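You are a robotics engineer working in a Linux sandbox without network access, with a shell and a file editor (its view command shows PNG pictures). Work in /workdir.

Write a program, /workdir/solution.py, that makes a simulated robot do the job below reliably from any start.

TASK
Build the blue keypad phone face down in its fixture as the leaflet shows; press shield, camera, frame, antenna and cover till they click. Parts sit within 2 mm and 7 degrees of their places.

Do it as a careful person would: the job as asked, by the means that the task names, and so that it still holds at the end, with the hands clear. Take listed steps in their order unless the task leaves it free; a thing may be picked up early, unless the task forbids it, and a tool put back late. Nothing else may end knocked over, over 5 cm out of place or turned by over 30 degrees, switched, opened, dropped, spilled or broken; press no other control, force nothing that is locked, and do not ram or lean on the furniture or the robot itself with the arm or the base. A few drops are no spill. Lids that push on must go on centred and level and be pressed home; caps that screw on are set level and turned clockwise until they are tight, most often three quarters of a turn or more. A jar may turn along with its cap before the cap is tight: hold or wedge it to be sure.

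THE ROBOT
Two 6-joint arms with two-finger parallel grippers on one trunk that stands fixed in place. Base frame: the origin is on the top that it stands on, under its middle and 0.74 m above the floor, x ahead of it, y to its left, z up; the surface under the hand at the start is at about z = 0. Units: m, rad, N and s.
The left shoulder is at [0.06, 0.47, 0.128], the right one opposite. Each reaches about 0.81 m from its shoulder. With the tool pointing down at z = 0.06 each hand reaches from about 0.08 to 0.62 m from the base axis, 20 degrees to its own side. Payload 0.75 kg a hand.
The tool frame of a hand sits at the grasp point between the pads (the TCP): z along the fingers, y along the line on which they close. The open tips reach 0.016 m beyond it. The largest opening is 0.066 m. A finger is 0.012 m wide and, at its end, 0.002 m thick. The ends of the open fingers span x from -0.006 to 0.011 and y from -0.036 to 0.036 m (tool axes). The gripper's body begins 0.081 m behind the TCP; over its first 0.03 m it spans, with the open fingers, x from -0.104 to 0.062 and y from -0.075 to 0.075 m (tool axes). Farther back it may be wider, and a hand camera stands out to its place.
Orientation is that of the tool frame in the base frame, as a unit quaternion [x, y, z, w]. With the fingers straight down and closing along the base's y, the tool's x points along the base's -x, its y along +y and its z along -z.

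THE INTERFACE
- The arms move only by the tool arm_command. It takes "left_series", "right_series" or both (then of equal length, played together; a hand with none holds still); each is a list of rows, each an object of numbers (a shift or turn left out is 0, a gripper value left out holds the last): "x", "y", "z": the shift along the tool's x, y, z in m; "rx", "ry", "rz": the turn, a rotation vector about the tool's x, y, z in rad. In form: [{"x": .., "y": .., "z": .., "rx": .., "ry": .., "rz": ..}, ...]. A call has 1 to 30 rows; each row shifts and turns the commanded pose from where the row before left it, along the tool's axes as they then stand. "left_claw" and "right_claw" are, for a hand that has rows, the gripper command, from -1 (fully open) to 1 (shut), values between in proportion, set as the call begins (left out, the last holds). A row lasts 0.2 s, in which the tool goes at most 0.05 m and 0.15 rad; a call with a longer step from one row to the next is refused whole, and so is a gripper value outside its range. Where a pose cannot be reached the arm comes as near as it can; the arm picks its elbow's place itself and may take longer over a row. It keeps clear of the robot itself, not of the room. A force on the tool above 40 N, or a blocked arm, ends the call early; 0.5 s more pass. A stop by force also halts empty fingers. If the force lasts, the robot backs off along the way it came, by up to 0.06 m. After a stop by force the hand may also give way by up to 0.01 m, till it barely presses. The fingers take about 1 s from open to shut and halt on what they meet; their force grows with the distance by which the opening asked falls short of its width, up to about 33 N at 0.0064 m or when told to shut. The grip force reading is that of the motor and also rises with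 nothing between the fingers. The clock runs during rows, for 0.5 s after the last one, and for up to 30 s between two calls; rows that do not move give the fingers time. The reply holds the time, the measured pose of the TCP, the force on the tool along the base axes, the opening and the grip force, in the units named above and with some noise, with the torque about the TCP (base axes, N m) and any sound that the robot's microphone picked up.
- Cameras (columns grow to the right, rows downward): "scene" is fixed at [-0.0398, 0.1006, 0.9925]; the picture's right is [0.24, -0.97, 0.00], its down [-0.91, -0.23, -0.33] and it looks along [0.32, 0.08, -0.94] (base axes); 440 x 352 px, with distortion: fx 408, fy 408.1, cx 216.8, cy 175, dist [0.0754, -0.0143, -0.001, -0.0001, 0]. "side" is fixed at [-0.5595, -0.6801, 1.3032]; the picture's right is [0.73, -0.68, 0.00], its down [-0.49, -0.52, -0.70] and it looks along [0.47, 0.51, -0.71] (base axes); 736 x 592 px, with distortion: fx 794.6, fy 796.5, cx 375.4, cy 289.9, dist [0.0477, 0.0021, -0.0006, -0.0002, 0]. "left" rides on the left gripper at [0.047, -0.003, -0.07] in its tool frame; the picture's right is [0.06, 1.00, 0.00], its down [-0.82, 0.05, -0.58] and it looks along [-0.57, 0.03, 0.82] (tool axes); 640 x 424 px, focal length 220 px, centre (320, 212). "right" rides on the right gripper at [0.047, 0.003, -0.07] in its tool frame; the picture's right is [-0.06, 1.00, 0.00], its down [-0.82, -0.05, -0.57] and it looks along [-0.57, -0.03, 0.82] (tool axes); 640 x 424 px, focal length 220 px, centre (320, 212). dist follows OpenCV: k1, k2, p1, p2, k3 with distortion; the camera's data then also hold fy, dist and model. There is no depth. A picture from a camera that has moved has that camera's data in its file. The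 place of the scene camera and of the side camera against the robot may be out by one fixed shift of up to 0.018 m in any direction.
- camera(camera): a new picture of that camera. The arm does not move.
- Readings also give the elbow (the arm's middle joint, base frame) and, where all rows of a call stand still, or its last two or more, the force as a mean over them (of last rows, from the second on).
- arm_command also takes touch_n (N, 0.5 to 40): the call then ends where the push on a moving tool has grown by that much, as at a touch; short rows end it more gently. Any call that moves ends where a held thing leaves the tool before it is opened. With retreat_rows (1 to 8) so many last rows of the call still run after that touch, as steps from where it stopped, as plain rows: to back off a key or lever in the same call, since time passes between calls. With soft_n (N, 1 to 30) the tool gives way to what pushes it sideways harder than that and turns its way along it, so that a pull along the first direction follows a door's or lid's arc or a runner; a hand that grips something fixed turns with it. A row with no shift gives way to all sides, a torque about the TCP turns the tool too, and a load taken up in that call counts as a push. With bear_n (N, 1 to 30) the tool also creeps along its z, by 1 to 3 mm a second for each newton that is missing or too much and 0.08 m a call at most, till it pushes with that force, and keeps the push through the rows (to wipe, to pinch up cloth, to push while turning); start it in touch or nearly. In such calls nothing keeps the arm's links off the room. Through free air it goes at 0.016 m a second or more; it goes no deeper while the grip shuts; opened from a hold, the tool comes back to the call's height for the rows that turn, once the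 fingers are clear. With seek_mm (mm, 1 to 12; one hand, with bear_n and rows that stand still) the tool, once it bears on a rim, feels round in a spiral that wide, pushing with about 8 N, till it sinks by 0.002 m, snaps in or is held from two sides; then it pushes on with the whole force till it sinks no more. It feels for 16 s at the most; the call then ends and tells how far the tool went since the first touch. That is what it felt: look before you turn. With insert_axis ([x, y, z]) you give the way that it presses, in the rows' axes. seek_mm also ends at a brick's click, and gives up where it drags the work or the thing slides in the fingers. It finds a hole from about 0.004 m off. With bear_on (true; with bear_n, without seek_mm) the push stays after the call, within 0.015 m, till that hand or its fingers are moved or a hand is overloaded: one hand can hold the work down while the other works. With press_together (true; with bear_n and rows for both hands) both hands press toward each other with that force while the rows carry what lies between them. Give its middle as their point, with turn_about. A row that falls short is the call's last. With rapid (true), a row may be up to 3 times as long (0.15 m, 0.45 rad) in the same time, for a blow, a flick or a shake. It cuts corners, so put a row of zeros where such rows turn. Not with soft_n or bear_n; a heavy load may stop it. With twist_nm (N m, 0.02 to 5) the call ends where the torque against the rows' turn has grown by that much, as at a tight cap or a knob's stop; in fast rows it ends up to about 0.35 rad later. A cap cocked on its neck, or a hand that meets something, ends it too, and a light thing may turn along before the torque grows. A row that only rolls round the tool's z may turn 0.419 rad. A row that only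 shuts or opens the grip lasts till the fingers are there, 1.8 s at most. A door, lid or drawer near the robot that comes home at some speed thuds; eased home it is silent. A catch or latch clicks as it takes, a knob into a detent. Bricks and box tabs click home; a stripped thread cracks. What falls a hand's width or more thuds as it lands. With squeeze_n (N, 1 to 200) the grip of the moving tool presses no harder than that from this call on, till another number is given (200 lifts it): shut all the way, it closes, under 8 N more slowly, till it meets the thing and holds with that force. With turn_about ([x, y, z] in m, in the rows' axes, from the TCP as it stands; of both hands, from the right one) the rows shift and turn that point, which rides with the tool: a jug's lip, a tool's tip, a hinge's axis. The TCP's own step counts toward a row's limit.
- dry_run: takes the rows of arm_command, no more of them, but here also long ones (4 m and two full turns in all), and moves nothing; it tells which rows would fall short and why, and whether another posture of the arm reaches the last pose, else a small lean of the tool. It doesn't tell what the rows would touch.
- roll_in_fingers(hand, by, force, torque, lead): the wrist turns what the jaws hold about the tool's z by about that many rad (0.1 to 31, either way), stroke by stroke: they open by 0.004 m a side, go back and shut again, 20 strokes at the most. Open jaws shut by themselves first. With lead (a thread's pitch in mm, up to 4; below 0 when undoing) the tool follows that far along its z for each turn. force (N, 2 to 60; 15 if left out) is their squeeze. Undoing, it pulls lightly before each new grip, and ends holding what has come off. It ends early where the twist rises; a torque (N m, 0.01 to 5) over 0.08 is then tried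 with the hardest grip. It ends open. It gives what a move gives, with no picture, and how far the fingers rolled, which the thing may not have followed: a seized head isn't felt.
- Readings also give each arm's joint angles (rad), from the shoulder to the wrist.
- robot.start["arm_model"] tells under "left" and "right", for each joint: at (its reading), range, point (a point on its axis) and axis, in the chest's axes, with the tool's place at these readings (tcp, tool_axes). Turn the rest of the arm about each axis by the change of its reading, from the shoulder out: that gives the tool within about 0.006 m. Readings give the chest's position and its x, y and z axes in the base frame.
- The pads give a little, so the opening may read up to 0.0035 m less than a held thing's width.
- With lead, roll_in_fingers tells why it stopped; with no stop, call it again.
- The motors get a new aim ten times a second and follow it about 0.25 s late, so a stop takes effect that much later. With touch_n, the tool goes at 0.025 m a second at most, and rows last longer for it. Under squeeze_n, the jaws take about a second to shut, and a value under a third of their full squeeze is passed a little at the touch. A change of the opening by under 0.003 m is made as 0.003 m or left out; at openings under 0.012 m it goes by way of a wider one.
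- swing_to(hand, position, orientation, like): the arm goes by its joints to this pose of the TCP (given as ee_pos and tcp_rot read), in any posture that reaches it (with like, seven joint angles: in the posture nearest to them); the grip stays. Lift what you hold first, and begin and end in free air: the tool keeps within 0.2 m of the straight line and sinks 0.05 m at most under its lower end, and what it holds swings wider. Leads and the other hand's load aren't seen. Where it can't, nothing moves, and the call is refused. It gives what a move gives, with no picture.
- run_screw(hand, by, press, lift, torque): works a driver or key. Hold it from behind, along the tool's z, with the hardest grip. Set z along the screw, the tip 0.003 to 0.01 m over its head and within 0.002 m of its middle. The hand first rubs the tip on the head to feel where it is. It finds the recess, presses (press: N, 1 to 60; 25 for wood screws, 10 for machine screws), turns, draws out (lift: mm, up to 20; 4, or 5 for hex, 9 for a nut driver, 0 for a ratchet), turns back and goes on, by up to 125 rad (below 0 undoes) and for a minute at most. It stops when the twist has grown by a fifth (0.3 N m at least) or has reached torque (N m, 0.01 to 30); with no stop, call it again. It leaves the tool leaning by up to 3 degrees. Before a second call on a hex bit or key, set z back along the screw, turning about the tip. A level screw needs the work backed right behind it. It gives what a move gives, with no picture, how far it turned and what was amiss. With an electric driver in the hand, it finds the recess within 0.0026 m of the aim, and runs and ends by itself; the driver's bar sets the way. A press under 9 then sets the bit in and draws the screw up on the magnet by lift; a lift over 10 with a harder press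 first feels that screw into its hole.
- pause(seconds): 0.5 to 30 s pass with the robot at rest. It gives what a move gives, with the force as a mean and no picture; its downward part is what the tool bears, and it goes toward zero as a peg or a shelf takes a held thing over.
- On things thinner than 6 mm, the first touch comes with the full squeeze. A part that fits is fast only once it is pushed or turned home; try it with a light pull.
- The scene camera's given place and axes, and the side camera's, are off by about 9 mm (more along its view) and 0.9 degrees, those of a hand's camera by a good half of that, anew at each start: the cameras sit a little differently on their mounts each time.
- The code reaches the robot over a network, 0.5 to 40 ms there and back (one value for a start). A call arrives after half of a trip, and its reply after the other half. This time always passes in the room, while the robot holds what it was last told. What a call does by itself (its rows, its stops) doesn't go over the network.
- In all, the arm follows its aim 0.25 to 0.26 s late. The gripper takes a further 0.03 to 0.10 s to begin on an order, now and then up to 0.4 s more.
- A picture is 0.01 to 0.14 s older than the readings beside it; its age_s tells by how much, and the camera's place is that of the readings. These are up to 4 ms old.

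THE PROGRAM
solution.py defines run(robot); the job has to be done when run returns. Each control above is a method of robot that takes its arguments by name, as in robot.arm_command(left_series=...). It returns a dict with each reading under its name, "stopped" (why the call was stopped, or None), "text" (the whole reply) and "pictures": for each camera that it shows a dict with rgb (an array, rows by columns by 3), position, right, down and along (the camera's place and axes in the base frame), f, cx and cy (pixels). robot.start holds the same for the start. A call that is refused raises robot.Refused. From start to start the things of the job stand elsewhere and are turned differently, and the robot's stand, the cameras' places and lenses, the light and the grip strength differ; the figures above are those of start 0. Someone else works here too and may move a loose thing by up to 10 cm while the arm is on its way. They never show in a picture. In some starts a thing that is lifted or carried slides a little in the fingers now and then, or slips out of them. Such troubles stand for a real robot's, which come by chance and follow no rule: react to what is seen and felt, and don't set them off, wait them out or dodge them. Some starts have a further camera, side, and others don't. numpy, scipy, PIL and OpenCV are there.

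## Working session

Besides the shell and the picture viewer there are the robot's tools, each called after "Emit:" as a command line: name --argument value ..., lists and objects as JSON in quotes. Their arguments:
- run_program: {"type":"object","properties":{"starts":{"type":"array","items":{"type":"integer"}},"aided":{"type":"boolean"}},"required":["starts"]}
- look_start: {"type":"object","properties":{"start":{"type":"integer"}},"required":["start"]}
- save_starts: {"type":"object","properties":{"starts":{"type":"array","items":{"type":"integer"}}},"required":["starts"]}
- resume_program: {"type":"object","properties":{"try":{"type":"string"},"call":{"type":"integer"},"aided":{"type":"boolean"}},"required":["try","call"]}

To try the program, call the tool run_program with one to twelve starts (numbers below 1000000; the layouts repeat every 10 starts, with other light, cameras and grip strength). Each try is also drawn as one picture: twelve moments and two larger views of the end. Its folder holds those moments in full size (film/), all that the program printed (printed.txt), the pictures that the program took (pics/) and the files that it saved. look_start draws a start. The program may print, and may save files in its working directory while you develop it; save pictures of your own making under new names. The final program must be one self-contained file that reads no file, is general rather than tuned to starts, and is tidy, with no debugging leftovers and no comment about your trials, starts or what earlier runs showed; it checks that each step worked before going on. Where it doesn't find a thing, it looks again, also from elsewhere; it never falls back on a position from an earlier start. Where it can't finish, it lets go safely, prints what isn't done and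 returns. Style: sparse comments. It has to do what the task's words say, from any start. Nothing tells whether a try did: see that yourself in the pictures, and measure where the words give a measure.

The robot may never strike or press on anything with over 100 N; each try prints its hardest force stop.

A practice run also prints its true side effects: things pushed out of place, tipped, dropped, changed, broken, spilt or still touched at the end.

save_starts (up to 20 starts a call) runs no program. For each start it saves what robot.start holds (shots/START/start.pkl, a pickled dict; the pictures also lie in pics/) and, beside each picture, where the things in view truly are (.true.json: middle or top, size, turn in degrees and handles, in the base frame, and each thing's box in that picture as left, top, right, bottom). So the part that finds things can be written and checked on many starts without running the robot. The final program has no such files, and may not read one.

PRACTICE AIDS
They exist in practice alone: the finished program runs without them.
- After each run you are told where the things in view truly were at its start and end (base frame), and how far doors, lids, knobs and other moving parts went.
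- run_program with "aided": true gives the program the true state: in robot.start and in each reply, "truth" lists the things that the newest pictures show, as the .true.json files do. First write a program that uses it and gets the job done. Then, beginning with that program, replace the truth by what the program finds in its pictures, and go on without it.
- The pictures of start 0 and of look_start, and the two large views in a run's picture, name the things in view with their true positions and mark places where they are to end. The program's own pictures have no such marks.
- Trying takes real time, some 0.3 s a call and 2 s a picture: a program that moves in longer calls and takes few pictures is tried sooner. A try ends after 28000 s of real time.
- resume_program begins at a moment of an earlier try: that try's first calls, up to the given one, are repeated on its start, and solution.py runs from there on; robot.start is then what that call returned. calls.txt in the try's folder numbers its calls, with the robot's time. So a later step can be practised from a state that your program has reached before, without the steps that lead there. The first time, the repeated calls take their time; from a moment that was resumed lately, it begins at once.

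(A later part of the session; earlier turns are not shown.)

```bash
cd /workdir; ls; ls /tmp/bash_jobs.1000/66955dc08023; cat /tmp/bash_jobs.1000/66955dc08023/rc 2>/dev/null; tail -5 /tmp/o1 /tmp/o2; ps aux | grep python | head; wc -l src/*
```

```text
M.pkl
PS.pkl
V.pkl
bundle.py
crop.py
dev.py
ds.py
e1.py
e2.py
e3.py
e4.py
e5.py
e6.py
e7.py
ed.py
fin.py
geo.py
ident.pkl
ident0.pkl
ident1.pkl
kin.py
lab.py
lg.sh
m0.py
m1.py
mk.sh
mont.py
mount0.pkl
ovs.py
pics
plot.py
rp.py
runs
shots
sm.py
small.py
solution.py
src
start0
t1.py
t10.py
t11.py
t12.py
t13.py
t14.py
t15.py
t16.py
t17.py
t18.py
t19.py
t2.py
t20.py
t21.py
t22.py
t23.py
t24.py
t25.py
t26.py
t27.py
t28.py
t29.py
t3.py
t30.py
t31.py
t32.py
t33.py
t34.py
t35.py
t36.py
t37.py
t38.py
t39.py
t4.py
t40.py
t41.py
t42.py
t43.py
t44.py
t45.py
t46.py
t47.py
t5.py
t6.py
t7.py
t8.py
t9.py
tl.py
tools.py
v
vis.py
w1.pkl
w2.pkl
w3.pkl
x1.py
x2.py
x3.py
z_dev.py
pid
rc
stderr
stdout
waiter
0
agent     7918  0.0  0.0   4320  2628 ?        S    01:34   0:00 grep python
   88 src/a_geometry.py
  103 src/b_world.py
   61 src/c_shapes.py
  186 src/d_models.py
  295 src/e_vision.py
  168 src/f_arm.py
  479 src/g_task.py
 1380 totaltail: option used in invalid context -- 5
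```

```bash
cd /workdir; cat src/g_task.py
```

```text
# ---------------------------------------------------------------- the job

PARK = {'left': frame(330, 340, 150, -45), 'right': frame(260, -390, 140, 60)}
GOOD = 0.42                                             # share of edges that match when a thing is there
NARROW, WIDE = (5, 3.5, 2.5), (12, 8, 5, 3.5, 2.5)      # how far edges are sought in each round of a fit, pixels
STAGE = frame(*KIT[1].stored)                           # the display's stand, where the right hand passes parts on
PROUD = 0.8                                             # how high a part stands before it has clicked
SEATED = 2.0                                            # how far a seated part's corners may seem off


def viewpoint(point, yaw, distance, pitch=0.0, roll=0.0):
    """The fingertips' pose from which the hand camera has the point in plain view."""
    in_view = frame(47 - 0.2 * distance, 0, 0.98 * distance - 70)
    return frame(*point, yaw) @ tilted(pitch, roll) @ DOWN @ inv(in_view) @ TIP


def overlap(points, width, opening):
    """How deep fingers that close from the opening to the width reach into points given in the tips' frame."""
    x, y, z = points[np.abs(points[:, 1]) > width / 2 - 0.5].T
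    return (z - np.maximum(np.maximum((np.abs(x) - 7) / 0.3, (np.abs(y) - opening / 2 - 2) / 0.42), 0)).max()


class Part(Body):
    def __init__(self, world, kind, board):
        super().__init__(world, board, frame(*kind.stored), (0.3, 0.3, 0.1, 0.1, 0.1, 0.5), Shape(kind.model))
        self.kind, self.width, self.placed = kind, 0.0, False

    def loosen_by(self, *sigma):
        self.loosen(np.multiply(sigma, (1, 1, 1, 1, 1, self.kind.turns > 0)))

    def lying(self):
        pose = self.pose()
        return pose if lean(pose) > 4 else frame(*pose[:3, 3], heading(pose))

    def width_at(self, tips):
        x, y, z = moved(inv(tips), self.shape.surface).T
        return 2 * np.abs(y[(np.abs(x) < 5) & (z > 0.5)]).max()

    def certainty(self, pictures):
        """How surely the pictures just fitted show the part; colours count for more where there are few edges."""
        edges, alike = self.seen / len(pictures), np.mean([likeness(picture, self) for picture in pictures])
        return self.match * edges / (edges + 6) * ((edges + 400 * alike) / (edges + 400)) ** 2

    def distance(self, pose):
        """How far the part's corners lie from where they would with that pose."""
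        corners = np.c_[rect(0, 0, *2 * self.shape.half), np.full(4, self.shape.top / 2)]
        return norm(moved(self.pose(), corners) - moved(pose, corners), axis=1).max()


@dataclass
class Grasp:
    arm: Arm
    pose: np.ndarray    # of the fingertips on the part
    width: float
    opening: float
    floor: float        # the tips' lowest z in the holder; None if the part can't go to its seat in this grasp


class Job:
    def __init__(self, robot):
        self.world = world = World()
        self.left, self.right = Arm(robot, world, 'left'), Arm(robot, world, 'right')
        lying = (50, 50, 1.5, 0.15, 0.15, 30)
        self.fixture = Body(world, None, frame(z=7.5), lying, Shape(fixture_model(), MAT))
        self.boards = {'large': Body(world, None, frame(z=6), lying),
                       'small': Body(world, None, frame(z=6), lying, Shape(stands_model('small')))}
        self.parts = {kind.name: Part(world, kind, self.boards[kind.board]) for kind in KIT}
        self.solids = [self.fixture, self.boards['small'], *self.parts.values()]
        self.found, self.covered = {self.left.tool, self.right.tool}, set()

    def seat_of(self, part):
        """The holder, and the pose in it at which the part comes to rest when let go."""
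        return self.parts.get(part.kind.holder, self.fixture), raised(frame(*part.kind.seat), PROUD * bool(part.kind.press))

    def home(self, part):
        holder, seat = self.seat_of(part)
        return holder.pose() @ seat

    def take_turn(self, arm):
        other = self.right if arm is self.left else self.left
        if norm(other.tips()[:2, 3] - PARK[other.name][:2, 3]) > 30:
            other.travel(PARK[other.name])

    # ------------------------------------------------------------ looking

    def located(self, body):
        return body in self.found or body.parent is not None and self.located(body.parent)

    def in_view(self, picture):
        return [body for body in self.solids if body not in self.covered and self.located(body)
                and picture.shows(body) and norm(picture.seen_pose(body)[:3, 3]) < 240 + 4 * body.shape.radius]

    def update(self, picture, reaches=NARROW):
        picture.arm.assume(picture.reading)
        bodies = self.in_view(picture)
        for part in self.parts.values():
            part.match, part.seen = 0.0, 0
        if bodies:
            fit(picture, bodies, reaches)

    def agree(self, pictures, part, reaches=NARROW):
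        """Fits the pictures; notes on the part how well it matches in all of them."""
        matched = seen = 0
        for picture in pictures:
            self.update(picture, reaches)
            matched, seen = matched + part.match * part.seen, seen + part.seen
        part.match, part.seen = matched / (seen + 2), seen
        return part.match

    def refit(self, pictures, part, slip):
        """Fits the pictures with the part free to have shifted by about slip."""
        part.loosen_by(*slip)
        self.agree(pictures, part, WIDE[:-1])
        return self.agree(pictures, part, WIDE[-1:])

    def views(self, point, distance, angles, turn=0):
        """Pictures of a point, one for each pitch and roll from which a hand can look at it."""
        point = np.array([np.clip(point[0], 150, 455), *point[1:]])
        arms, pictures = (self.left, self.right) if point[1] > -30 else (self.right, self.left), []
        for pitch, roll in angles:
            options = ((arm, viewpoint(point, turn - 70 * arm.side, distance, pitch + more, roll))
                       for more in (0, 18) for arm in arms)
            arm, pose = next((option for option in options if option[0].reaches(option[1])), (None, None))
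            if arm:
                self.take_turn(arm)
                arm.travel(pose)
                if arm.opening < 55:
                    arm.grip(66)
                pictures.append(arm.picture())
        return pictures

    def side_views(self, part):
        return self.views(moved(part.pose(), (0, 0, part.shape.top)), 115 + 0.7 * part.shape.radius, [(0, -18), (0, 18)])

    def discover(self, picture, body, middle):
        """Searches the table round a point for the fixture or a stocked board."""
        if body is self.fixture:
            shape, group = Shape(fixture_model(), PLATE), [body]
        else:
            name = next(name for name, board in self.boards.items() if board is body)
            shape = Shape(stocked_model(name))
            group = [part for part in self.parts.values() if part.parent is body] + [body] * bool(body.shape)
        level, arm = body.state[2, 3], picture.arm
        arm.assume(picture.reading)
        errors = (0,) if arm.camera.doubt(None)[2] < 4 else (-14, 0, 14)
        options = sorted((c for error in errors for c in candidates(picture, frame(*middle, level + error), shape, 190, 180, 2)),
                         key=lambda c: -c[0])
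        before, results = self.world.snapshot(), []
        for _, pose in options[:3]:
            body.put(None, raised(pose, level - pose[2, 3]), body.sigma)
            self.world.measure(body.against(arm.camera)[:3], (0, 0, pose[2, 3] - level), (2, 2, 7))
            self.world.measure(body.against(arm.camera)[5:], [0], [0.04])
            fit(picture, group, (10, 7, 5, 3.5, 2.5))
            seen = sum(member.seen for member in group)
            results.append((sum(member.match * member.seen for member in group) / (seen + 25), self.world.snapshot()))
            self.world.restore(before)
        score, best = max(results, key=lambda result: result[0], default=(0, None))
        if score > GOOD:
            self.world.restore(best)
            self.found.add(body)
        return score > GOOD

    def survey(self, arm, body, spots, yaw):
        for spot in spots:
            arm.travel(viewpoint((*spot, 0), yaw, 290), 150)
            if self.discover(arm.picture(), body, spot):
                return
        raise Trouble('the fixture or a parts board was not found')

    def calibrate(self, arm, target, yaw):
        """Views from several sides tell the errors of the arm's readings and of its camera's place."""
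        pictures, doubts = [], self.world.P.copy()
        views = [(0, 210, 0, 0, 66), (45, 170, 12, 0, 66), (25, 140, -20, 18, 45), (-45, 150, -15, -5, 25), (-25, 135, 18, -18, 66)]
        for turn, distance, pitch, roll, opening in views:
            pose = viewpoint(target, yaw + turn, distance, pitch, roll)
            if arm.reaches(pose):
                arm.grip(opening)
                arm.travel(pose)
                picture = arm.picture()
                self.update(picture, (20, 13, 8, 5, 3.5, 2.5) if len(pictures) < 3 else (10, 7, 4, 2.5))
                pictures.append(picture)
        self.world.P = doubts
        for picture in pictures:
            self.update(picture)
        for picture in pictures:
            fit(picture, [arm.tool], (10, 6, 4, 2.5), finger_edges)
        return pictures

    def begin(self):
        left, right, fixture, small = self.left, self.right, self.fixture, self.boards['small']
        right.travel(PARK['right'], 200)
        self.survey(left, fixture, [(310, 170), (310, 60), (310, 290), (430, 170), (220, 170)], -90)
        pictures = self.calibrate(left, fixture.pose()[:3, 3], -90)
        if sum(picture.redness(fixture, (81, 0, 0)) - picture.redness(fixture, (-81, 0, 0)) for picture in pictures) < 0:
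            fixture.turn(180)
        self.survey(left, self.boards['large'], [(350, 390), (350, 290), (350, 490)], -90)
        self.take_turn(right)
        self.survey(right, small, [(280, -70), (280, -170), (200, 0), (380, -70)], 90)
        self.calibrate(right, small.pose()[:3, 3] - (20, 20, 0), 75)

    # ------------------------------------------------------------ finding a part that was moved or has fallen

    def suppose(self, part, pose, picture):
        self.covered.discard(part)
        part.put(None, pose, np.zeros(6))
        part.loosen_by(4, 4, 6, 6, 6, 7)
        self.agree([picture], part, (8, 5, 4, 2.5))
        return part.certainty([picture])

    def sightings(self, part, picture, middle, last):
        """Places in the picture where the part may lie, each with its score."""
        self.update(picture)
        home = self.home(part)
        levels = [7] + [home[2, 3] + 3] * bool(norm(home[:2, 3] - middle) < 170 and home[2, 3] > 11)
        turn = 180 / part.kind.turns if part.kind.turns else 0
        poses = [pose for level in levels
                 for _, pose in candidates(picture, frame(*middle, level, heading(home)), part.shape, 140, turn, 8)]
        before, results = self.world.snapshot(), []
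        for pose in poses + [last]:
            results.append((self.suppose(part, pose, picture), pose, picture))
            self.world.restore(before)
            self.covered.add(part)
        return results

    def confirm(self, part, pose, picture, least):
        self.suppose(part, pose, picture)
        pictures = self.side_views(part)
        self.agree(pictures, part, WIDE)
        pictures.append(picture)
        if self.agree(pictures, part) < GOOD or part.certainty(pictures) < least:
            self.covered.add(part)
            return False
        tilt = np.cross(inv(part.pose())[:3, 2], (0, 0, 1))[:2]
        if lean(part.pose()) < 1 + 40 / part.shape.radius:
            self.world.measure(part.against(None)[3:5], -tilt, [0.003, 0.003])
        return True

    def seek(self, part):
        """Looks round the part's last known place, then farther off and from other sides."""
        last, distance = part.pose(), 125 + 1.5 * part.shape.radius
        part.attach(None)
        self.found.add(part)
        self.covered.add(part)
        for turn, least in ((0, 0.32), (65, 0.26), (-50, 0.2)):
            ahead = frame(yaw=turn + (-70 if last[1, 3] > -30 else 70))[:2, 0]
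            seen = []
            for step, pitch in ((0, 0), (-0.6, 0), (0.6, 22)):
                shift = step * distance * ahead
                for picture in self.views((*last[:2, 3] + shift, 7), distance, [(pitch, 0)], turn):
                    seen += self.sightings(part, picture, last[:2, 3] + shift / 2, last)
                seen.sort(key=lambda sighting: -sighting[0])
                if seen and seen[0][0] > 0.42:
                    break
            if any(self.confirm(part, pose, picture, least) for score, pose, picture in seen[:3] if score > least / 2):
                return
        raise Trouble(f'the {part.kind.name} was not found lying right way up')

    # ------------------------------------------------------------ handling

    def surroundings(self, part):
        """Points on whatever lies round the part and under it."""
        ground = min(6, moved(part.pose(), part.shape.low)[:, 2].min())
        points = [np.mgrid[-80:80:2, -80:80:2, :1].reshape(3, -1).T + (*part.pose()[:2, 3], ground)]
        points += [moved(body.pose(), body.shape.surface) for body in self.solids if body is not part]
        points = np.vstack(points)
        return points[norm(points - part.pose()[:3, 3], axis=1) < part.shape.half.min() + 50]

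    def choose(self, part):
        """The most upright grasp that an arm can reach with room for its fingers."""
        stage, lying, kind = self.boards['small'].pose() @ STAGE, part.lying(), part.kind
        grips, arms = kind.grips, [self.left]
        if kind.board == 'small':
            grips = grips + [(0, grips[0][1], turn, None) for turn in ((90,) if kind.turns else (90, 45, -45))]
            arms += [self.right] * bool(norm((stage - lying)[:2, 3]) > 25)
        around, options = self.surroundings(part), []
        for (rank, pitch), arm, (x, height, yaw, floor) in product(enumerate((0, 7, -12, 14, -24, 21)), arms, grips):
            direct, rise = arm is self.left and floor is not None, 4 * abs(np.sin(np.radians(pitch)))
            ends = lying, self.home(part) if direct else stage
            pose = min((frame(x * direct, 0, height + rise, yaw + flip) @ tilted(pitch) for flip in (0, 180)),
                       key=lambda pose: max(abs(arm.joints_for(end @ pose)[5]) for end in ends))
            width = part.width_at(frame(x * direct, 0, height, yaw))
            for spare in (10, 5) if width < 61 else ():
                opening = min(width + spare, 66)
                depth = max(overlap(moved(inv(lying @ pose), around), width, opening), 0)
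                cost = rank + 0.5 * (arm is self.right) + 3 * (floor is None) + abs(x - grips[0][0]) / 22 + 2 / spare
                cost += 4 * max(depth - 0.3, 0)
                lift = min(depth, 2, part.shape.top - height - 1.2)
                options.append((cost, Grasp(arm, raised(pose, lift), width, opening, floor + rise if direct else None)))
        for _, grasp in sorted(options, key=lambda option: option[0]):
            if grasp.arm.reaches(lying @ grasp.pose):
                return grasp
        raise Trouble(f'the {kind.name} is out of reach')

    def watch(self, arm):
        """Sees whether the held part has slid between the pads; it has if that matches clearly better."""
        part, pictures = arm.held, [arm.picture()]
        free = 1 - np.abs((inv(part.state) @ TIP)[:2, 1])
        slip = np.r_[0.2 + 2.3 * free, 2, 5 - 4.5 * free, 0.7]
        part.loosen_by(*0.06 * slip)
        match, still = self.agree(pictures, part), self.world.snapshot()
        if self.refit(pictures, part, slip) < match + 0.04 + 0.3 / np.sqrt(part.seen + 1):
            self.world.restore(still)

    def pick(self, part, grasp, least):
        arm, across = grasp.arm, grasp.pose[:3, 1]
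        over = lambda height: raised(part.lying() @ grasp.pose, height)
        clear = part.shape.top - grasp.pose[2, 3] + 3

        def look():
            if self.agree([arm.picture()], part) < 1.5 * least:
                raise Mishap(f'the {part.kind.name} is no longer under the fingers')

        self.take_turn(arm)
        arm.grip(grasp.opening)
        arm.travel(over(max(clear + 20, 42 - over(0)[2, 3])))
        part.loosen_by(0.7, 0.7, 0.05, 0.1, 0.1, 1)
        pictures = [arm.picture()]
        self.agree(pictures, part, WIDE)
        if part.certainty(pictures) < least:
            raise Mishap(f'the {part.kind.name} is not where it was')
        if not arm.approach(lambda: over(0), clear + 2, look, 0.9, 0.6):
            arm.go(raised(arm.tips(), -0.3))
        arm.grip(0)
        part.width = arm.opening + 0.7
        if abs(part.width - grasp.width) > 2:
            arm.grip(min(max(part.width, grasp.width) + 4, 66))
            raise Mishap(f'the fingers did not close on the {part.kind.name}')
        arm.assume(arm.reading)
        part.loosen_by(*(0.3 + 1.7 * np.abs(across[:2])), 0.25, *(0.7 - 0.3 * np.abs(across[:2])), 5)
        part.attach(arm.tool)
        tips, H = inv(part.state) @ TIP, part.against(arm.tool)
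        self.world.measure(np.array([across @ H[:3], H[5]]),
                           [across @ tips[:3, 3], np.radians(wrapped(heading(tips) - heading(grasp.pose)))], [0.25, 0.01])
        arm.held = part
        arm.go(raised(arm.tips(), 20), step=8)
        self.watch(arm)

    def place(self, arm, holder, seat, floor, tolerance):
        """Lowers the held part onto its seat, or till the tips are at their floor, and lets it go."""
        part = arm.held
        over = lambda height: raised(holder.pose() @ seat, height) @ inv(part.state) @ TIP
        goal = lambda: over(max(floor - (seat @ inv(part.state) @ TIP)[2, 3], 0))
        arm.travel(over(20), 42)
        self.watch(arm)
        arm.approach(goal, 5, lambda: self.watch(arm), tolerance, 0.3 + tolerance)
        arm.held = None
        arm.grip(part.width + 2.6)
        part.put(holder, seat, np.zeros(6))
        part.loosen_by(*(tolerance * np.array([0.5, 0.5, 0.2, 0.3, 0.3, 1.5])))
        arm.go(raised(arm.tips(), 22), step=6)

    def seated(self, part, margin):
        """Looks from two sides; the part sits in its seat unless a pose well off it matches better by the margin."""
        pictures = self.side_views(part)
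        part.put(*self.seat_of(part), np.zeros(6))
        before = self.world.snapshot()
        loose = self.refit(pictures, part, (2, 2, 1.5, *np.full(3, 1 + 60 / part.shape.radius)))
        astray, shifted = part.distance(self.home(part)) > SEATED, self.world.snapshot()
        self.world.restore(before)
        part.loosen_by(0.3, 0.3, 0.2, 0.3, 0.3, 1)
        if loose > self.agree(pictures, part) + margin and astray:
            self.world.restore(shifted)
            self.agree(pictures, part, WIDE[-1:])
        if part.match < GOOD or part.certainty(pictures) < 0.12:
            raise Mishap(f'the {part.kind.name} is not in its seat')
        return part.distance(self.home(part)) < SEATED

    def touch(self, part, x, y):
        """Sets the shut fingertips down on the part; gives their pose on it."""
        arm, points = self.left, part.shape.surface
        spot = frame(x, y, points[(np.abs(points[:, :2] - (x, y)) < (5, 2)).all(1), 2].max())
        over = lambda height: frame(*(part.pose() @ spot)[:3, 3] + (0, 0, height), heading(part.pose()))
        self.take_turn(arm)
        arm.grip(0)
        arm.travel(over(16))
        arm.approach(lambda: over(0), 5, lambda: self.update(arm.picture()), 1.2, 2)
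        return over(0)

    def nudge(self, part):
        """Drags a part that rides on its guides to its seat, aiming beyond it as the soft arm stays behind."""
        arm, home = self.left, self.home(part)
        tips = self.touch(part, 0, 0)
        way = (home - part.pose())[:2, 3]
        goal = frame(*tips[:2, 3] + way * (1 + 3 / max(norm(way), 0.6)), tips[2, 3] - 1, heading(home))
        arm.push(6)
        arm.go(goal, step=1, force=6)
        arm.go(raised(goal, 4), raised(goal, 22), step=8)
        part.put(*self.seat_of(part), np.zeros(6))
        part.loosen_by(1, 1, 0.5, 1, 1, 2)

    def press(self, part):
        """Presses ever harder with the shut fingers till the part clicks."""
        arm = self.left
        for point in (part.kind.press * 2)[:3]:
            tips = self.touch(part, *point)
            for force in (7, 13, 19, 25, 31, 37):
                if self.clicked() or not arm.push(force) or arm.tips()[2, 3] < tips[2, 3] - 4:
                    break
            arm.go(tips, raised(tips, 22), step=8)
            if self.clicked():
                return True
        return False

    def clicked(self):
        return self.left.clicks > 0

    def carry(self, part, least):
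        """Takes the part to its seat, or to the stage if it has to be taken anew by the left hand."""
        grasp = self.choose(part)
        self.pick(part, grasp, least)
        self.left.clicks = 0
        if grasp.floor is None:
            self.place(grasp.arm, self.boards['small'], STAGE, 0, 1.5)
        else:
            self.place(grasp.arm, *self.seat_of(part), grasp.floor, 0.75)

    def install(self, part):
        part.placed, self.left.clicks, nudges, least = False, 0, 0, 0.2
        for _ in range(14):
            off = six(inv(self.home(part)) @ part.pose())
            try:
                if part.kind.press and self.clicked():
                    part.put(self.seat_of(part)[0], frame(*part.kind.seat), np.zeros(6))
                    part.loosen_by(0.3, 0.3, 0.3, 0.2, 0.2, 0.3)
                    part.placed = True
                elif part.distance(self.home(part)) < SEATED:
                    if self.seated(part, -0.05 if nudges < 2 else 0.06):
                        part.placed = not part.kind.press
                        if part.kind.press and not self.press(part):
                            self.carry(part, least)
                elif norm(off[:2]) < 5 and abs(off[5]) < 30 and nudges < 3:
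                    nudges += 1
                    self.nudge(part)
                else:
                    nudges = 0
                    self.carry(part, least)
            except Mishap as mishap:
                print(f'{mishap}: looking for it')
                self.left.held = self.right.held = None
                self.seek(part)
                least = 0.1
            if part.placed:
                return
        raise Trouble(f'the {part.kind.name} could not be seated')

    def build(self):
        for part in self.parts.values():
            under = [self.parts[name] for name in part.kind.hides]
            for other in under:
                if other.kind.board == 'small' and not other.kind.press:
                    self.install(other)
            self.install(part)
            self.covered.update(under)

    def withdraw(self):
        """Sets down what a hand still holds, and takes both hands clear."""
        for arm in (self.left, self.right):
            if arm.held:
                height, arm.held = arm.held.pose()[2, 3], None
                arm.send([dict(z=0.002)] * max(int(height / 2), 1), touch_n=6)
                arm.grip(66)
            arm.travel(PARK[arm.name])
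            arm.grip(66)


def run(robot):
    job = Job(robot)
    try:
        job.begin()
        job.build()
    except Exception as trouble:
        print(f'Stopped: {trouble}.')
    try:
        job.withdraw()
    except (Trouble, robot.Refused) as trouble:
        print(f'The hands could not be taken clear: {trouble}.')
    missing = [name for name, part in job.parts.items() if not part.placed]
    print('Not fitted: ' + ', '.join(missing) + '.' if missing else 'The phone is built.')
```

```bash
cd /workdir; cat src/f_arm.py; cat z_dev.py; cat mk.sh; cat x1.py
```

```text
# ---------------------------------------------------------------- arms

TIP = frame(3.5, 0, 15.8) @ DOWN                        # between the fingertips, z up along the fingers
PLAY = np.array([4, 10.5, 8, 4, 2, 5]) / 1000           # how far friction holds each joint back, rad
STIFFNESS = np.array([43, 265, 227, 10.4, 37, 10.4]) * 1000
LOWEST, HIGHEST = np.array([-3, -1.2, 0.62, -3, 0.2, -2.95]), np.array([3, 1.2, 3.05, 3, 2.15, 2.95])


class Trouble(Exception):
    pass


class Mishap(Trouble):
    """A part is not where it should be, and has to be looked for."""


def raised(T, height):
    return frame(z=height) @ T


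def between(A, B, step, turn):
    v = untwist(inv(A) @ B)
    n = int(np.ceil(max(norm(v[:3]) / step, norm(v[3:]) / turn, 1e-6)))
    return [A @ twist(v * k / n) for k in range(1, n + 1)]


def row(A, B):
    v = untwist(inv(A) @ B)
    return dict(zip(('x', 'y', 'z', 'rx', 'ry', 'rz'), map(float, np.r_[v[:3] / 1000, v[3:]])))


class Arm(Limb):
    """Moves the fingertips to true poses, allowing for the readings' errors and the joints' sag and play."""

    def __init__(self, robot, world, name):
        super().__init__(world, name, robot.start)
        self.robot, self.held, self.clicks = robot, None, 0
        self.sag, self.trend = np.array([0, -9, 0, 8, -1, 0]) / 1000, np.zeros(6)
        self.rebase()

    def rebase(self):
        self.command, self.aim = self.reading, inverse(self.side, self.reading)

    def tips(self):
        self.assume(self.reading)
        return self.tool.pose() @ TIP

    def outward(self, T):
        return T[:2, 3] - (60, 470 * self.side)

    def joints_for(self, tips):
        T = inv(self.base.pose()) @ tips @ inv(self.wrist.state @ self.tool.state @ TIP)
        return inverse(self.side, T) - self.linkage.state

    def reaches(self, tips):
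        if not all(((LOWEST < q) & (q < HIGHEST)).all() for q in map(self.joints_for, (tips, raised(tips, 25)))):
            return False
        if norm(self.outward(tips)) > 260:
            return True
        out, near = (forward(self.side, self.joints_for(frame(*self.outward(tips) * share) @ tips) + self.sag)[0]
                     for share in (0.5, -0.035))
        reply = self.robot.dry_run(**{self.name + '_series': [row(self.command, out), row(out, near)]})
        return 'fall short' not in reply['text']

    def rows_through(self, path, load=0.0):
        rows = []
        for q in path:
            self.trend = np.where(np.abs(q - self.aim) > 3e-4, np.sign(q - self.aim), self.trend)
            self.aim = q
            lead = self.sag + PLAY * self.trend + load
            lead[1] += max(norm(self.outward(forward(self.side, q)[0])) - 400, 0) * (2.5 * self.trend[1] - 5) / 1e5
            for T in between(self.command, forward(self.side, q + lead)[0], 49, 0.148):
                rows.append(row(self.command, T))
                self.command = T
        return rows

    def listen(self, reply):
        self.clicks += 'snap' in reply['text'] or 'click' in reply['text']

    def send(self, rows, **options):
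        """Plays the rows; tells whether all of them ran."""
        for first in range(0, len(rows), 30):
            reply = self.robot.arm_command(**{self.name + '_series': rows[first:first + 30]}, **options)
            self.note(reply)
            self.force = np.array(reply.get(self.name + '_mean force', reply[self.name + '_force']))
            self.listen(reply)
            stopped = reply['stopped'] or 'out of reach' in reply['text']
            if stopped:
                self.rebase()
            if self.held and (self.opening < self.held.width - 3 or 'left the tool' in reply['text']):
                raise Mishap(f'the {self.held.kind.name} slipped out of the fingers')
            if stopped:
                return False
        return True

    def load(self, force):
        """How far the soft joints must be aimed beyond their place for the tips to press straight down."""
        T, screws = forward(self.side, self.aim)
        down = np.array([0, 0, -force])
        return screws.T @ np.r_[down, np.cross((T @ TIP)[:3, 3], down)] / STIFFNESS

    def go(self, *goals, step=35, force=0):
        path = [self.aim]
        for end in map(self.joints_for, goals):
            if abs(end[5] - path[-1][5]) > 1.5:
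                path += [np.r_[path[-1][:5], roll] for roll in np.linspace(path[-1][5], end[5], 5)[1:]]
            line = between(forward(self.side, path[-1])[0], forward(self.side, end)[0], step, min(0.02 + step / 200, 0.11))
            path += [inverse(self.side, T) for T in line]
        return self.send(self.rows_through(path[1:], self.load(force)) + [{}])

    def push(self, force):
        load = self.load(force)
        self.trend = np.sign(load) * (np.abs(load) > 1e-3)
        return self.send(self.rows_through([self.aim], load) + [{}] * 3)

    def learn(self, gain):
        self.sag += gain * np.clip(self.aim - inverse(self.side, self.reading), -0.015, 0.015)

    def travel(self, goal, height=55):
        """Up, across and down; higher if something stops the arm."""
        for extra in (0, 25, 60):
            here = self.tips()
            level = max(height + extra, min(here[2, 3], goal[2, 3]))
            if norm(goal[:2, 3] - here[:2, 3]) < 15 and not extra:
                level = min(here[2, 3], goal[2, 3])
            if self.go(*(raised(T, level - T[2, 3]) for T in (here, goal) if T[2, 3] < level - 1), goal):
                return self.learn(0.5)
        raise Trouble(f'the {self.name} arm was stopped on its way')

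    def miss(self, goal, sideways, upward):
        """How far the tips are from the goal, as a share of the tolerances."""
        off = six(inv(goal) @ self.tips())
        return max(norm(off[:2]) / sideways, abs(off[2]) / upward, norm(off[3:]) / (0.4 + sideways / 2))

    def swung(self, goal, rise):
        """A pose on the way down to the goal; the way swings, so that each joint keeps turning in one direction."""
        reach = norm(self.outward(goal))
        out, T = np.r_[self.outward(goal), 0] / reach, raised(goal, rise)
        swing = np.interp(reach, (460, 570), (0.27, 0.1)) * np.cross((0, 0, 1), out) + 0.2 * out
        T[:3, :3] = cv2.Rodrigues(np.radians(swing * rise))[0] @ T[:3, :3]
        return T

    def approach(self, goal, low, look, sideways, upward):
        """Comes down onto goal() in steps that correct the aim, with a look from low above it; False if the tips are blocked."""
        for n in range(5):
            self.go(raised(goal(), low + 11), self.swung(goal(), low + 11), self.swung(goal(), low + 5), step=3)
            self.learn(0.9)
            self.go(self.swung(goal(), low), step=3)
            self.learn(0.8)
            look()
            if n < 3 and self.miss(self.swung(goal(), low), sideways + 0.8, upward + 1) > 1:
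                continue
            if not self.go(goal(), step=2.6) or self.force[2] > 9 and self.tips()[2, 3] > goal()[2, 3] + 1:
                return False
            if self.miss(goal(), sideways, upward) < 1 + n / 6:
                break
        return True

    def grip(self, opening):
        self.send([{}], squeeze_n=14, **{self.name + '_claw': float(np.clip(1 - opening / 33, -1, 1))})

    def picture(self):
        reply = self.robot.camera(camera=self.name)
        self.listen(reply)
        self.assume(self.reading)
        return Picture(reply['pictures'][self.name], self)



# ======== dev only
import pickle, os, time
np.set_printoptions(precision=2, suppress=True, linewidth=200)
TN={'front shell':'front shell','display':'display module','key sheet':'key sheet','microphone':'microphone','earpiece':'earpiece','main board':'green main board','shield':'shield can','camera':'camera module','inner frame':'inner frame','torch':'torch lamp','motor':'vibration motor','ringer':'ringer speaker','battery':'white battery','antenna':'antenna block','back cover':'back cover'}
LOG=open('dev.txt','w') if not os.environ.get('NOLOG') else None
POSES=open('poses.pkl','wb')
def say(*a):
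    print(*a,file=LOG,flush=True)
class Recorder:
    def __init__(s,robot,replay=()):
        s.robot=robot;s.Refused=robot.Refused;s.f=open('calls.pkl','wb');s.n=0;s.t=0;s.replay=iter(replay);s.truth={}
        first=next(s.replay,None);s.start=first if first else robot.start;pickle.dump(s.start,s.f)
    def __getattr__(s,name):
        def call(**k):
            old=next(s.replay,None)
            if old: assert old[0]==name,(s.n,old[0],name);r=old[2]
            else: r=getattr(s.robot,name)(**k)
            s.n+=1;s.t=r.get('time',s.t);s.last=r
            small=dict(r)
            if 'pictures' in r: small['pictures']={c:dict(p,rgb=cv2.imencode('.png',p['rgb'])[1]) for c,p in r['pictures'].items()}
            pickle.dump((name,k,small),s.f);s.f.flush()
            for t in r.get('truth') or []: s.truth[t['name']]=t
            extra=[l for l in r['text'].splitlines() if not l.startswith(('left_','right_','time','chest','picture','left joints','right joints','stops so far'))] if name!='camera' else []
            if r.get('stopped') or extra: say('  !',s.n,r.get('stopped'),extra)
            return r
        return call
def recorded(path,upto):
    with open(path,'rb') as f:
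        yield pickle.load(f)
        for i in range(upto):
            try: n,k,r=pickle.load(f)
            except EOFError: return
            if 'pictures' in r: r['pictures']={c:dict(p,rgb=cv2.imdecode(p['rgb'],1)) for c,p in r['pictures'].items()}
            yield n,k,r
def sketch(pic,bodies,s=2):
    im=cv2.resize(np.uint8(255*(pic.rgb/255)**.7),None,fx=s,fy=s,interpolation=cv2.INTER_CUBIC)
    big=Picture.__new__(Picture);big.__dict__=dict(pic.__dict__);big.f=pic.f*s;big.centre=(pic.centre+.5)*s-.5;big.size=pic.size*s
    hid=pic.fingers(s)
    if bodies:
        col,own,c,_=render(big,bodies,1)
        e=(np.abs(col[1:,1:]-col[:-1,1:]).sum(2)+np.abs(col[1:,1:]-col[1:,:-1]).sum(2))>12
        v,u=np.nonzero(e);v=v+c[1];u=u+c[0];k=(hid[v,u]==0)&((u+v)%3==0);im[v[k],u[k]]=(255,0,255)
    v,u=np.nonzero(hid-cv2.erode(hid,np.ones((3,3),np.uint8)));k=(u+v)%5==0;im[v[k],u[k]]=(0,255,255)
    return im
def wrap(cls,name,after=None,before=None):
    old=getattr(cls,name)
    def new(self,*a,**k):
        if before: before(self,*a,**k)
        r=old(self,*a,**k)
        if after: after(self,r,*a,**k)
        return r
    setattr(cls,name,new)
def label(job,b): return b.kind.name[:6] if hasattr(b,'kind') else 'fixt' if b is job.fixture else 'stands'
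def note(job,pic,final=True):
    R=job.left.robot;pic.arm.assume(pic.reading);bs=job.in_view(pic);os.makedirs('ov',exist_ok=True)
    cv2.imwrite('ov/%04d.jpg'%pic.n,sketch(pic,bs)[:,:,::-1],[cv2.IMWRITE_JPEG_QUALITY,85])
    pickle.dump((pic.n,pic.arm.name,pic.arm.camera.pose(),pic.arm.tool.pose(),pic.opening,{**{n:p.pose() for n,p in job.parts.items()},'fixture':job.fixture.pose(),**{n:p.pose() for n,p in job.boards.items()}},[b.kind.name if hasattr(b,'kind') else 'fixture' if b is job.fixture else 'small' for b in bs]),POSES);POSES.flush()
    if not final: return
    say('  look',pic.n,pic.arm.name[0],' '.join('%s %.2f/%d'%(label(job,b),b.match,b.seen) for b in bs if b.seen>5))
    p=getattr(job,'now',None)
    if p is not None:
        t=R.truth.get(TN[p.kind.name]);P=p.pose()
        say('      tips->part',six(inv(pic.arm.tips())@P),'seat->part',six(inv(job.seat_of(p)[0].pose()@job.seat_of(p)[1])@P),'open %.1f'%pic.opening,'F',pic.arm.force,
            *(('true',np.r_[t['centre'][:2],t['foot_top_z'][0]]*1000-P[:3,3],t['yaw'],t['tilt']) if t else ()))
Job.quiet=0
def hush(name,after):
    old=getattr(Job,name)
    def new(job,*a,**k):
        job.quiet+=1
        try: r=old(job,*a,**k)
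        finally: job.quiet-=1
        if not job.quiet: after(job,r,*a)
        return r
    setattr(Job,name,new)
def notes(job,r,pics,*a):
    for p in pics: note(job,p,p is pics[-1])
hush('update',lambda j,r,pic,*a:note(j,pic));hush('agree',notes);hush('refit',notes)
hush('watch',lambda j,r,arm:note(j,arm.lastpic))
wrap(Part,'certainty',lambda p,r,pics:JOB[0].quiet or say('  certainty %.2f'%r))
wrap(Job,'choose',lambda j,g,p:say('  choose',g.arm.name,six(g.pose),g.width,g.opening,g.floor))
def truth_of(job,p):
    t=job.left.robot.truth.get(TN[p.kind.name]);return (np.round(np.r_[t['centre'][:2],t['foot_top_z'][0]]*1000),t['yaw'],t['tilt']) if t else None
hush('sightings',lambda j,r,p,pic,*a:(note(j,pic,False),say('  sightings',pic.n,' '.join('%.2f(%.0f %.0f %.0f %.0f)'%(s,*T[:3,3],heading(T)) for s,T,_ in sorted(r,key=lambda x:-x[0])[:4]),'true',truth_of(j,p))))
hush('suppose',lambda *a:0)
wrap(Job,'confirm',lambda j,r,p,*a:say('# confirm',r,'%.2f'%p.match,np.round(p.pose()[:3,3],1),'%.0f lean %.0f'%(heading(p.pose()),lean(p.pose())),'true',*(truth_of(j,p) or ())))
wrap(Job,'seated',lambda j,r,p,m:r or say('# not seated %.1f'%p.distance(j.home(p))))
wrap(Mishap,'__init__',lambda m,r,*a:say('#',*a))
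wrap(Arm,'picture',lambda a,r:(setattr(r,'n',a.robot.n),setattr(a,'lastpic',r)))
def after_settle(arm,r,goal,*a,**k): say('  settle',arm.robot.n,r,arm.robot.n-arm.n0,six(inv(goal)@arm.tips()),'F',arm.force,'sag',arm.sag*1000)
def after_go(arm,r,*goals,**k): say('  go',arm.robot.n,'t=%.0f'%arm.robot.t,r,goals[-1][:3,3],six(inv(goals[-1])@arm.tips()))
def after_cal(job,r,arm,*a,**k): say('calibrated',arm.name,arm.linkage.state*1000,six(arm.camera.state),six(arm.wrist.state),six(arm.base.state),'doubt',arm.camera.doubt(arm.tool),'fingers',arm.tool.match)
def after_disc(job,r,pic,body,*a): say('discover',job.left.robot.n,r,six(body.pose()));note(job,pic)
def step(name):
    def f(job,*a,**k):
        if name=='install': job.now=a[0]
        say(name.upper(),job.left.robot.n,'t=%.0f'%job.left.robot.t,[x.name if isinstance(x,Arm) else x.arm.name for x in a if isinstance(x,(Arm,Grasp))]+[job.now.kind.name])
    return f
wrap(Job,'calibrate',after_cal);wrap(Job,'discover',after_disc)
wrap(Arm,'push',lambda a,r,f:say('  push',a.robot.n,f,r,'F',a.force,'tips',a.tips()[:3,3]))
wrap(Arm,'settle',after_settle,lambda a,*x,**k:setattr(a,'n0',a.robot.n));wrap(Arm,'go',after_go)
def after_grip(a,r,o): say('  grip',a.robot.n,o,'->%.1f'%a.opening,a.robot.last[a.name+'_gripper_force'])
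def before_grip(a,o):
    p=getattr(JOB[0],'now',None)
    if p is not None and o and p.parent is a.tool: say('  release',six(inv(JOB[0].seat_of(p)[0].pose()@JOB[0].seat_of(p)[1])@a.tips()@inv(inv(p.state)@TIP)),'F',a.force)
wrap(Arm,'grip',after_grip,before_grip)
JOB=[];wrap(Job,'__init__',lambda j,r,*a:JOB.insert(0,j))
for _n in('pick','place','seated','press','seek','nudge','install'):
    if hasattr(Job,_n): wrap(Job,_n,before=step(_n))
#!/bin/sh
cd /workdir; if [ -n "$1" ]; then cat src/*.py z_dev.py $1 > solution.py; else cat src/*.py > solution.py; fi; python -c "import ast;ast.parse(open('solution.py').read())"; wc -l solution.py
plain_run=run
def run(robot):
    plain_run(Recorder(robot));say('END',JOB[0].left.robot.n,'cpu %.0f'%time.process_time())
```

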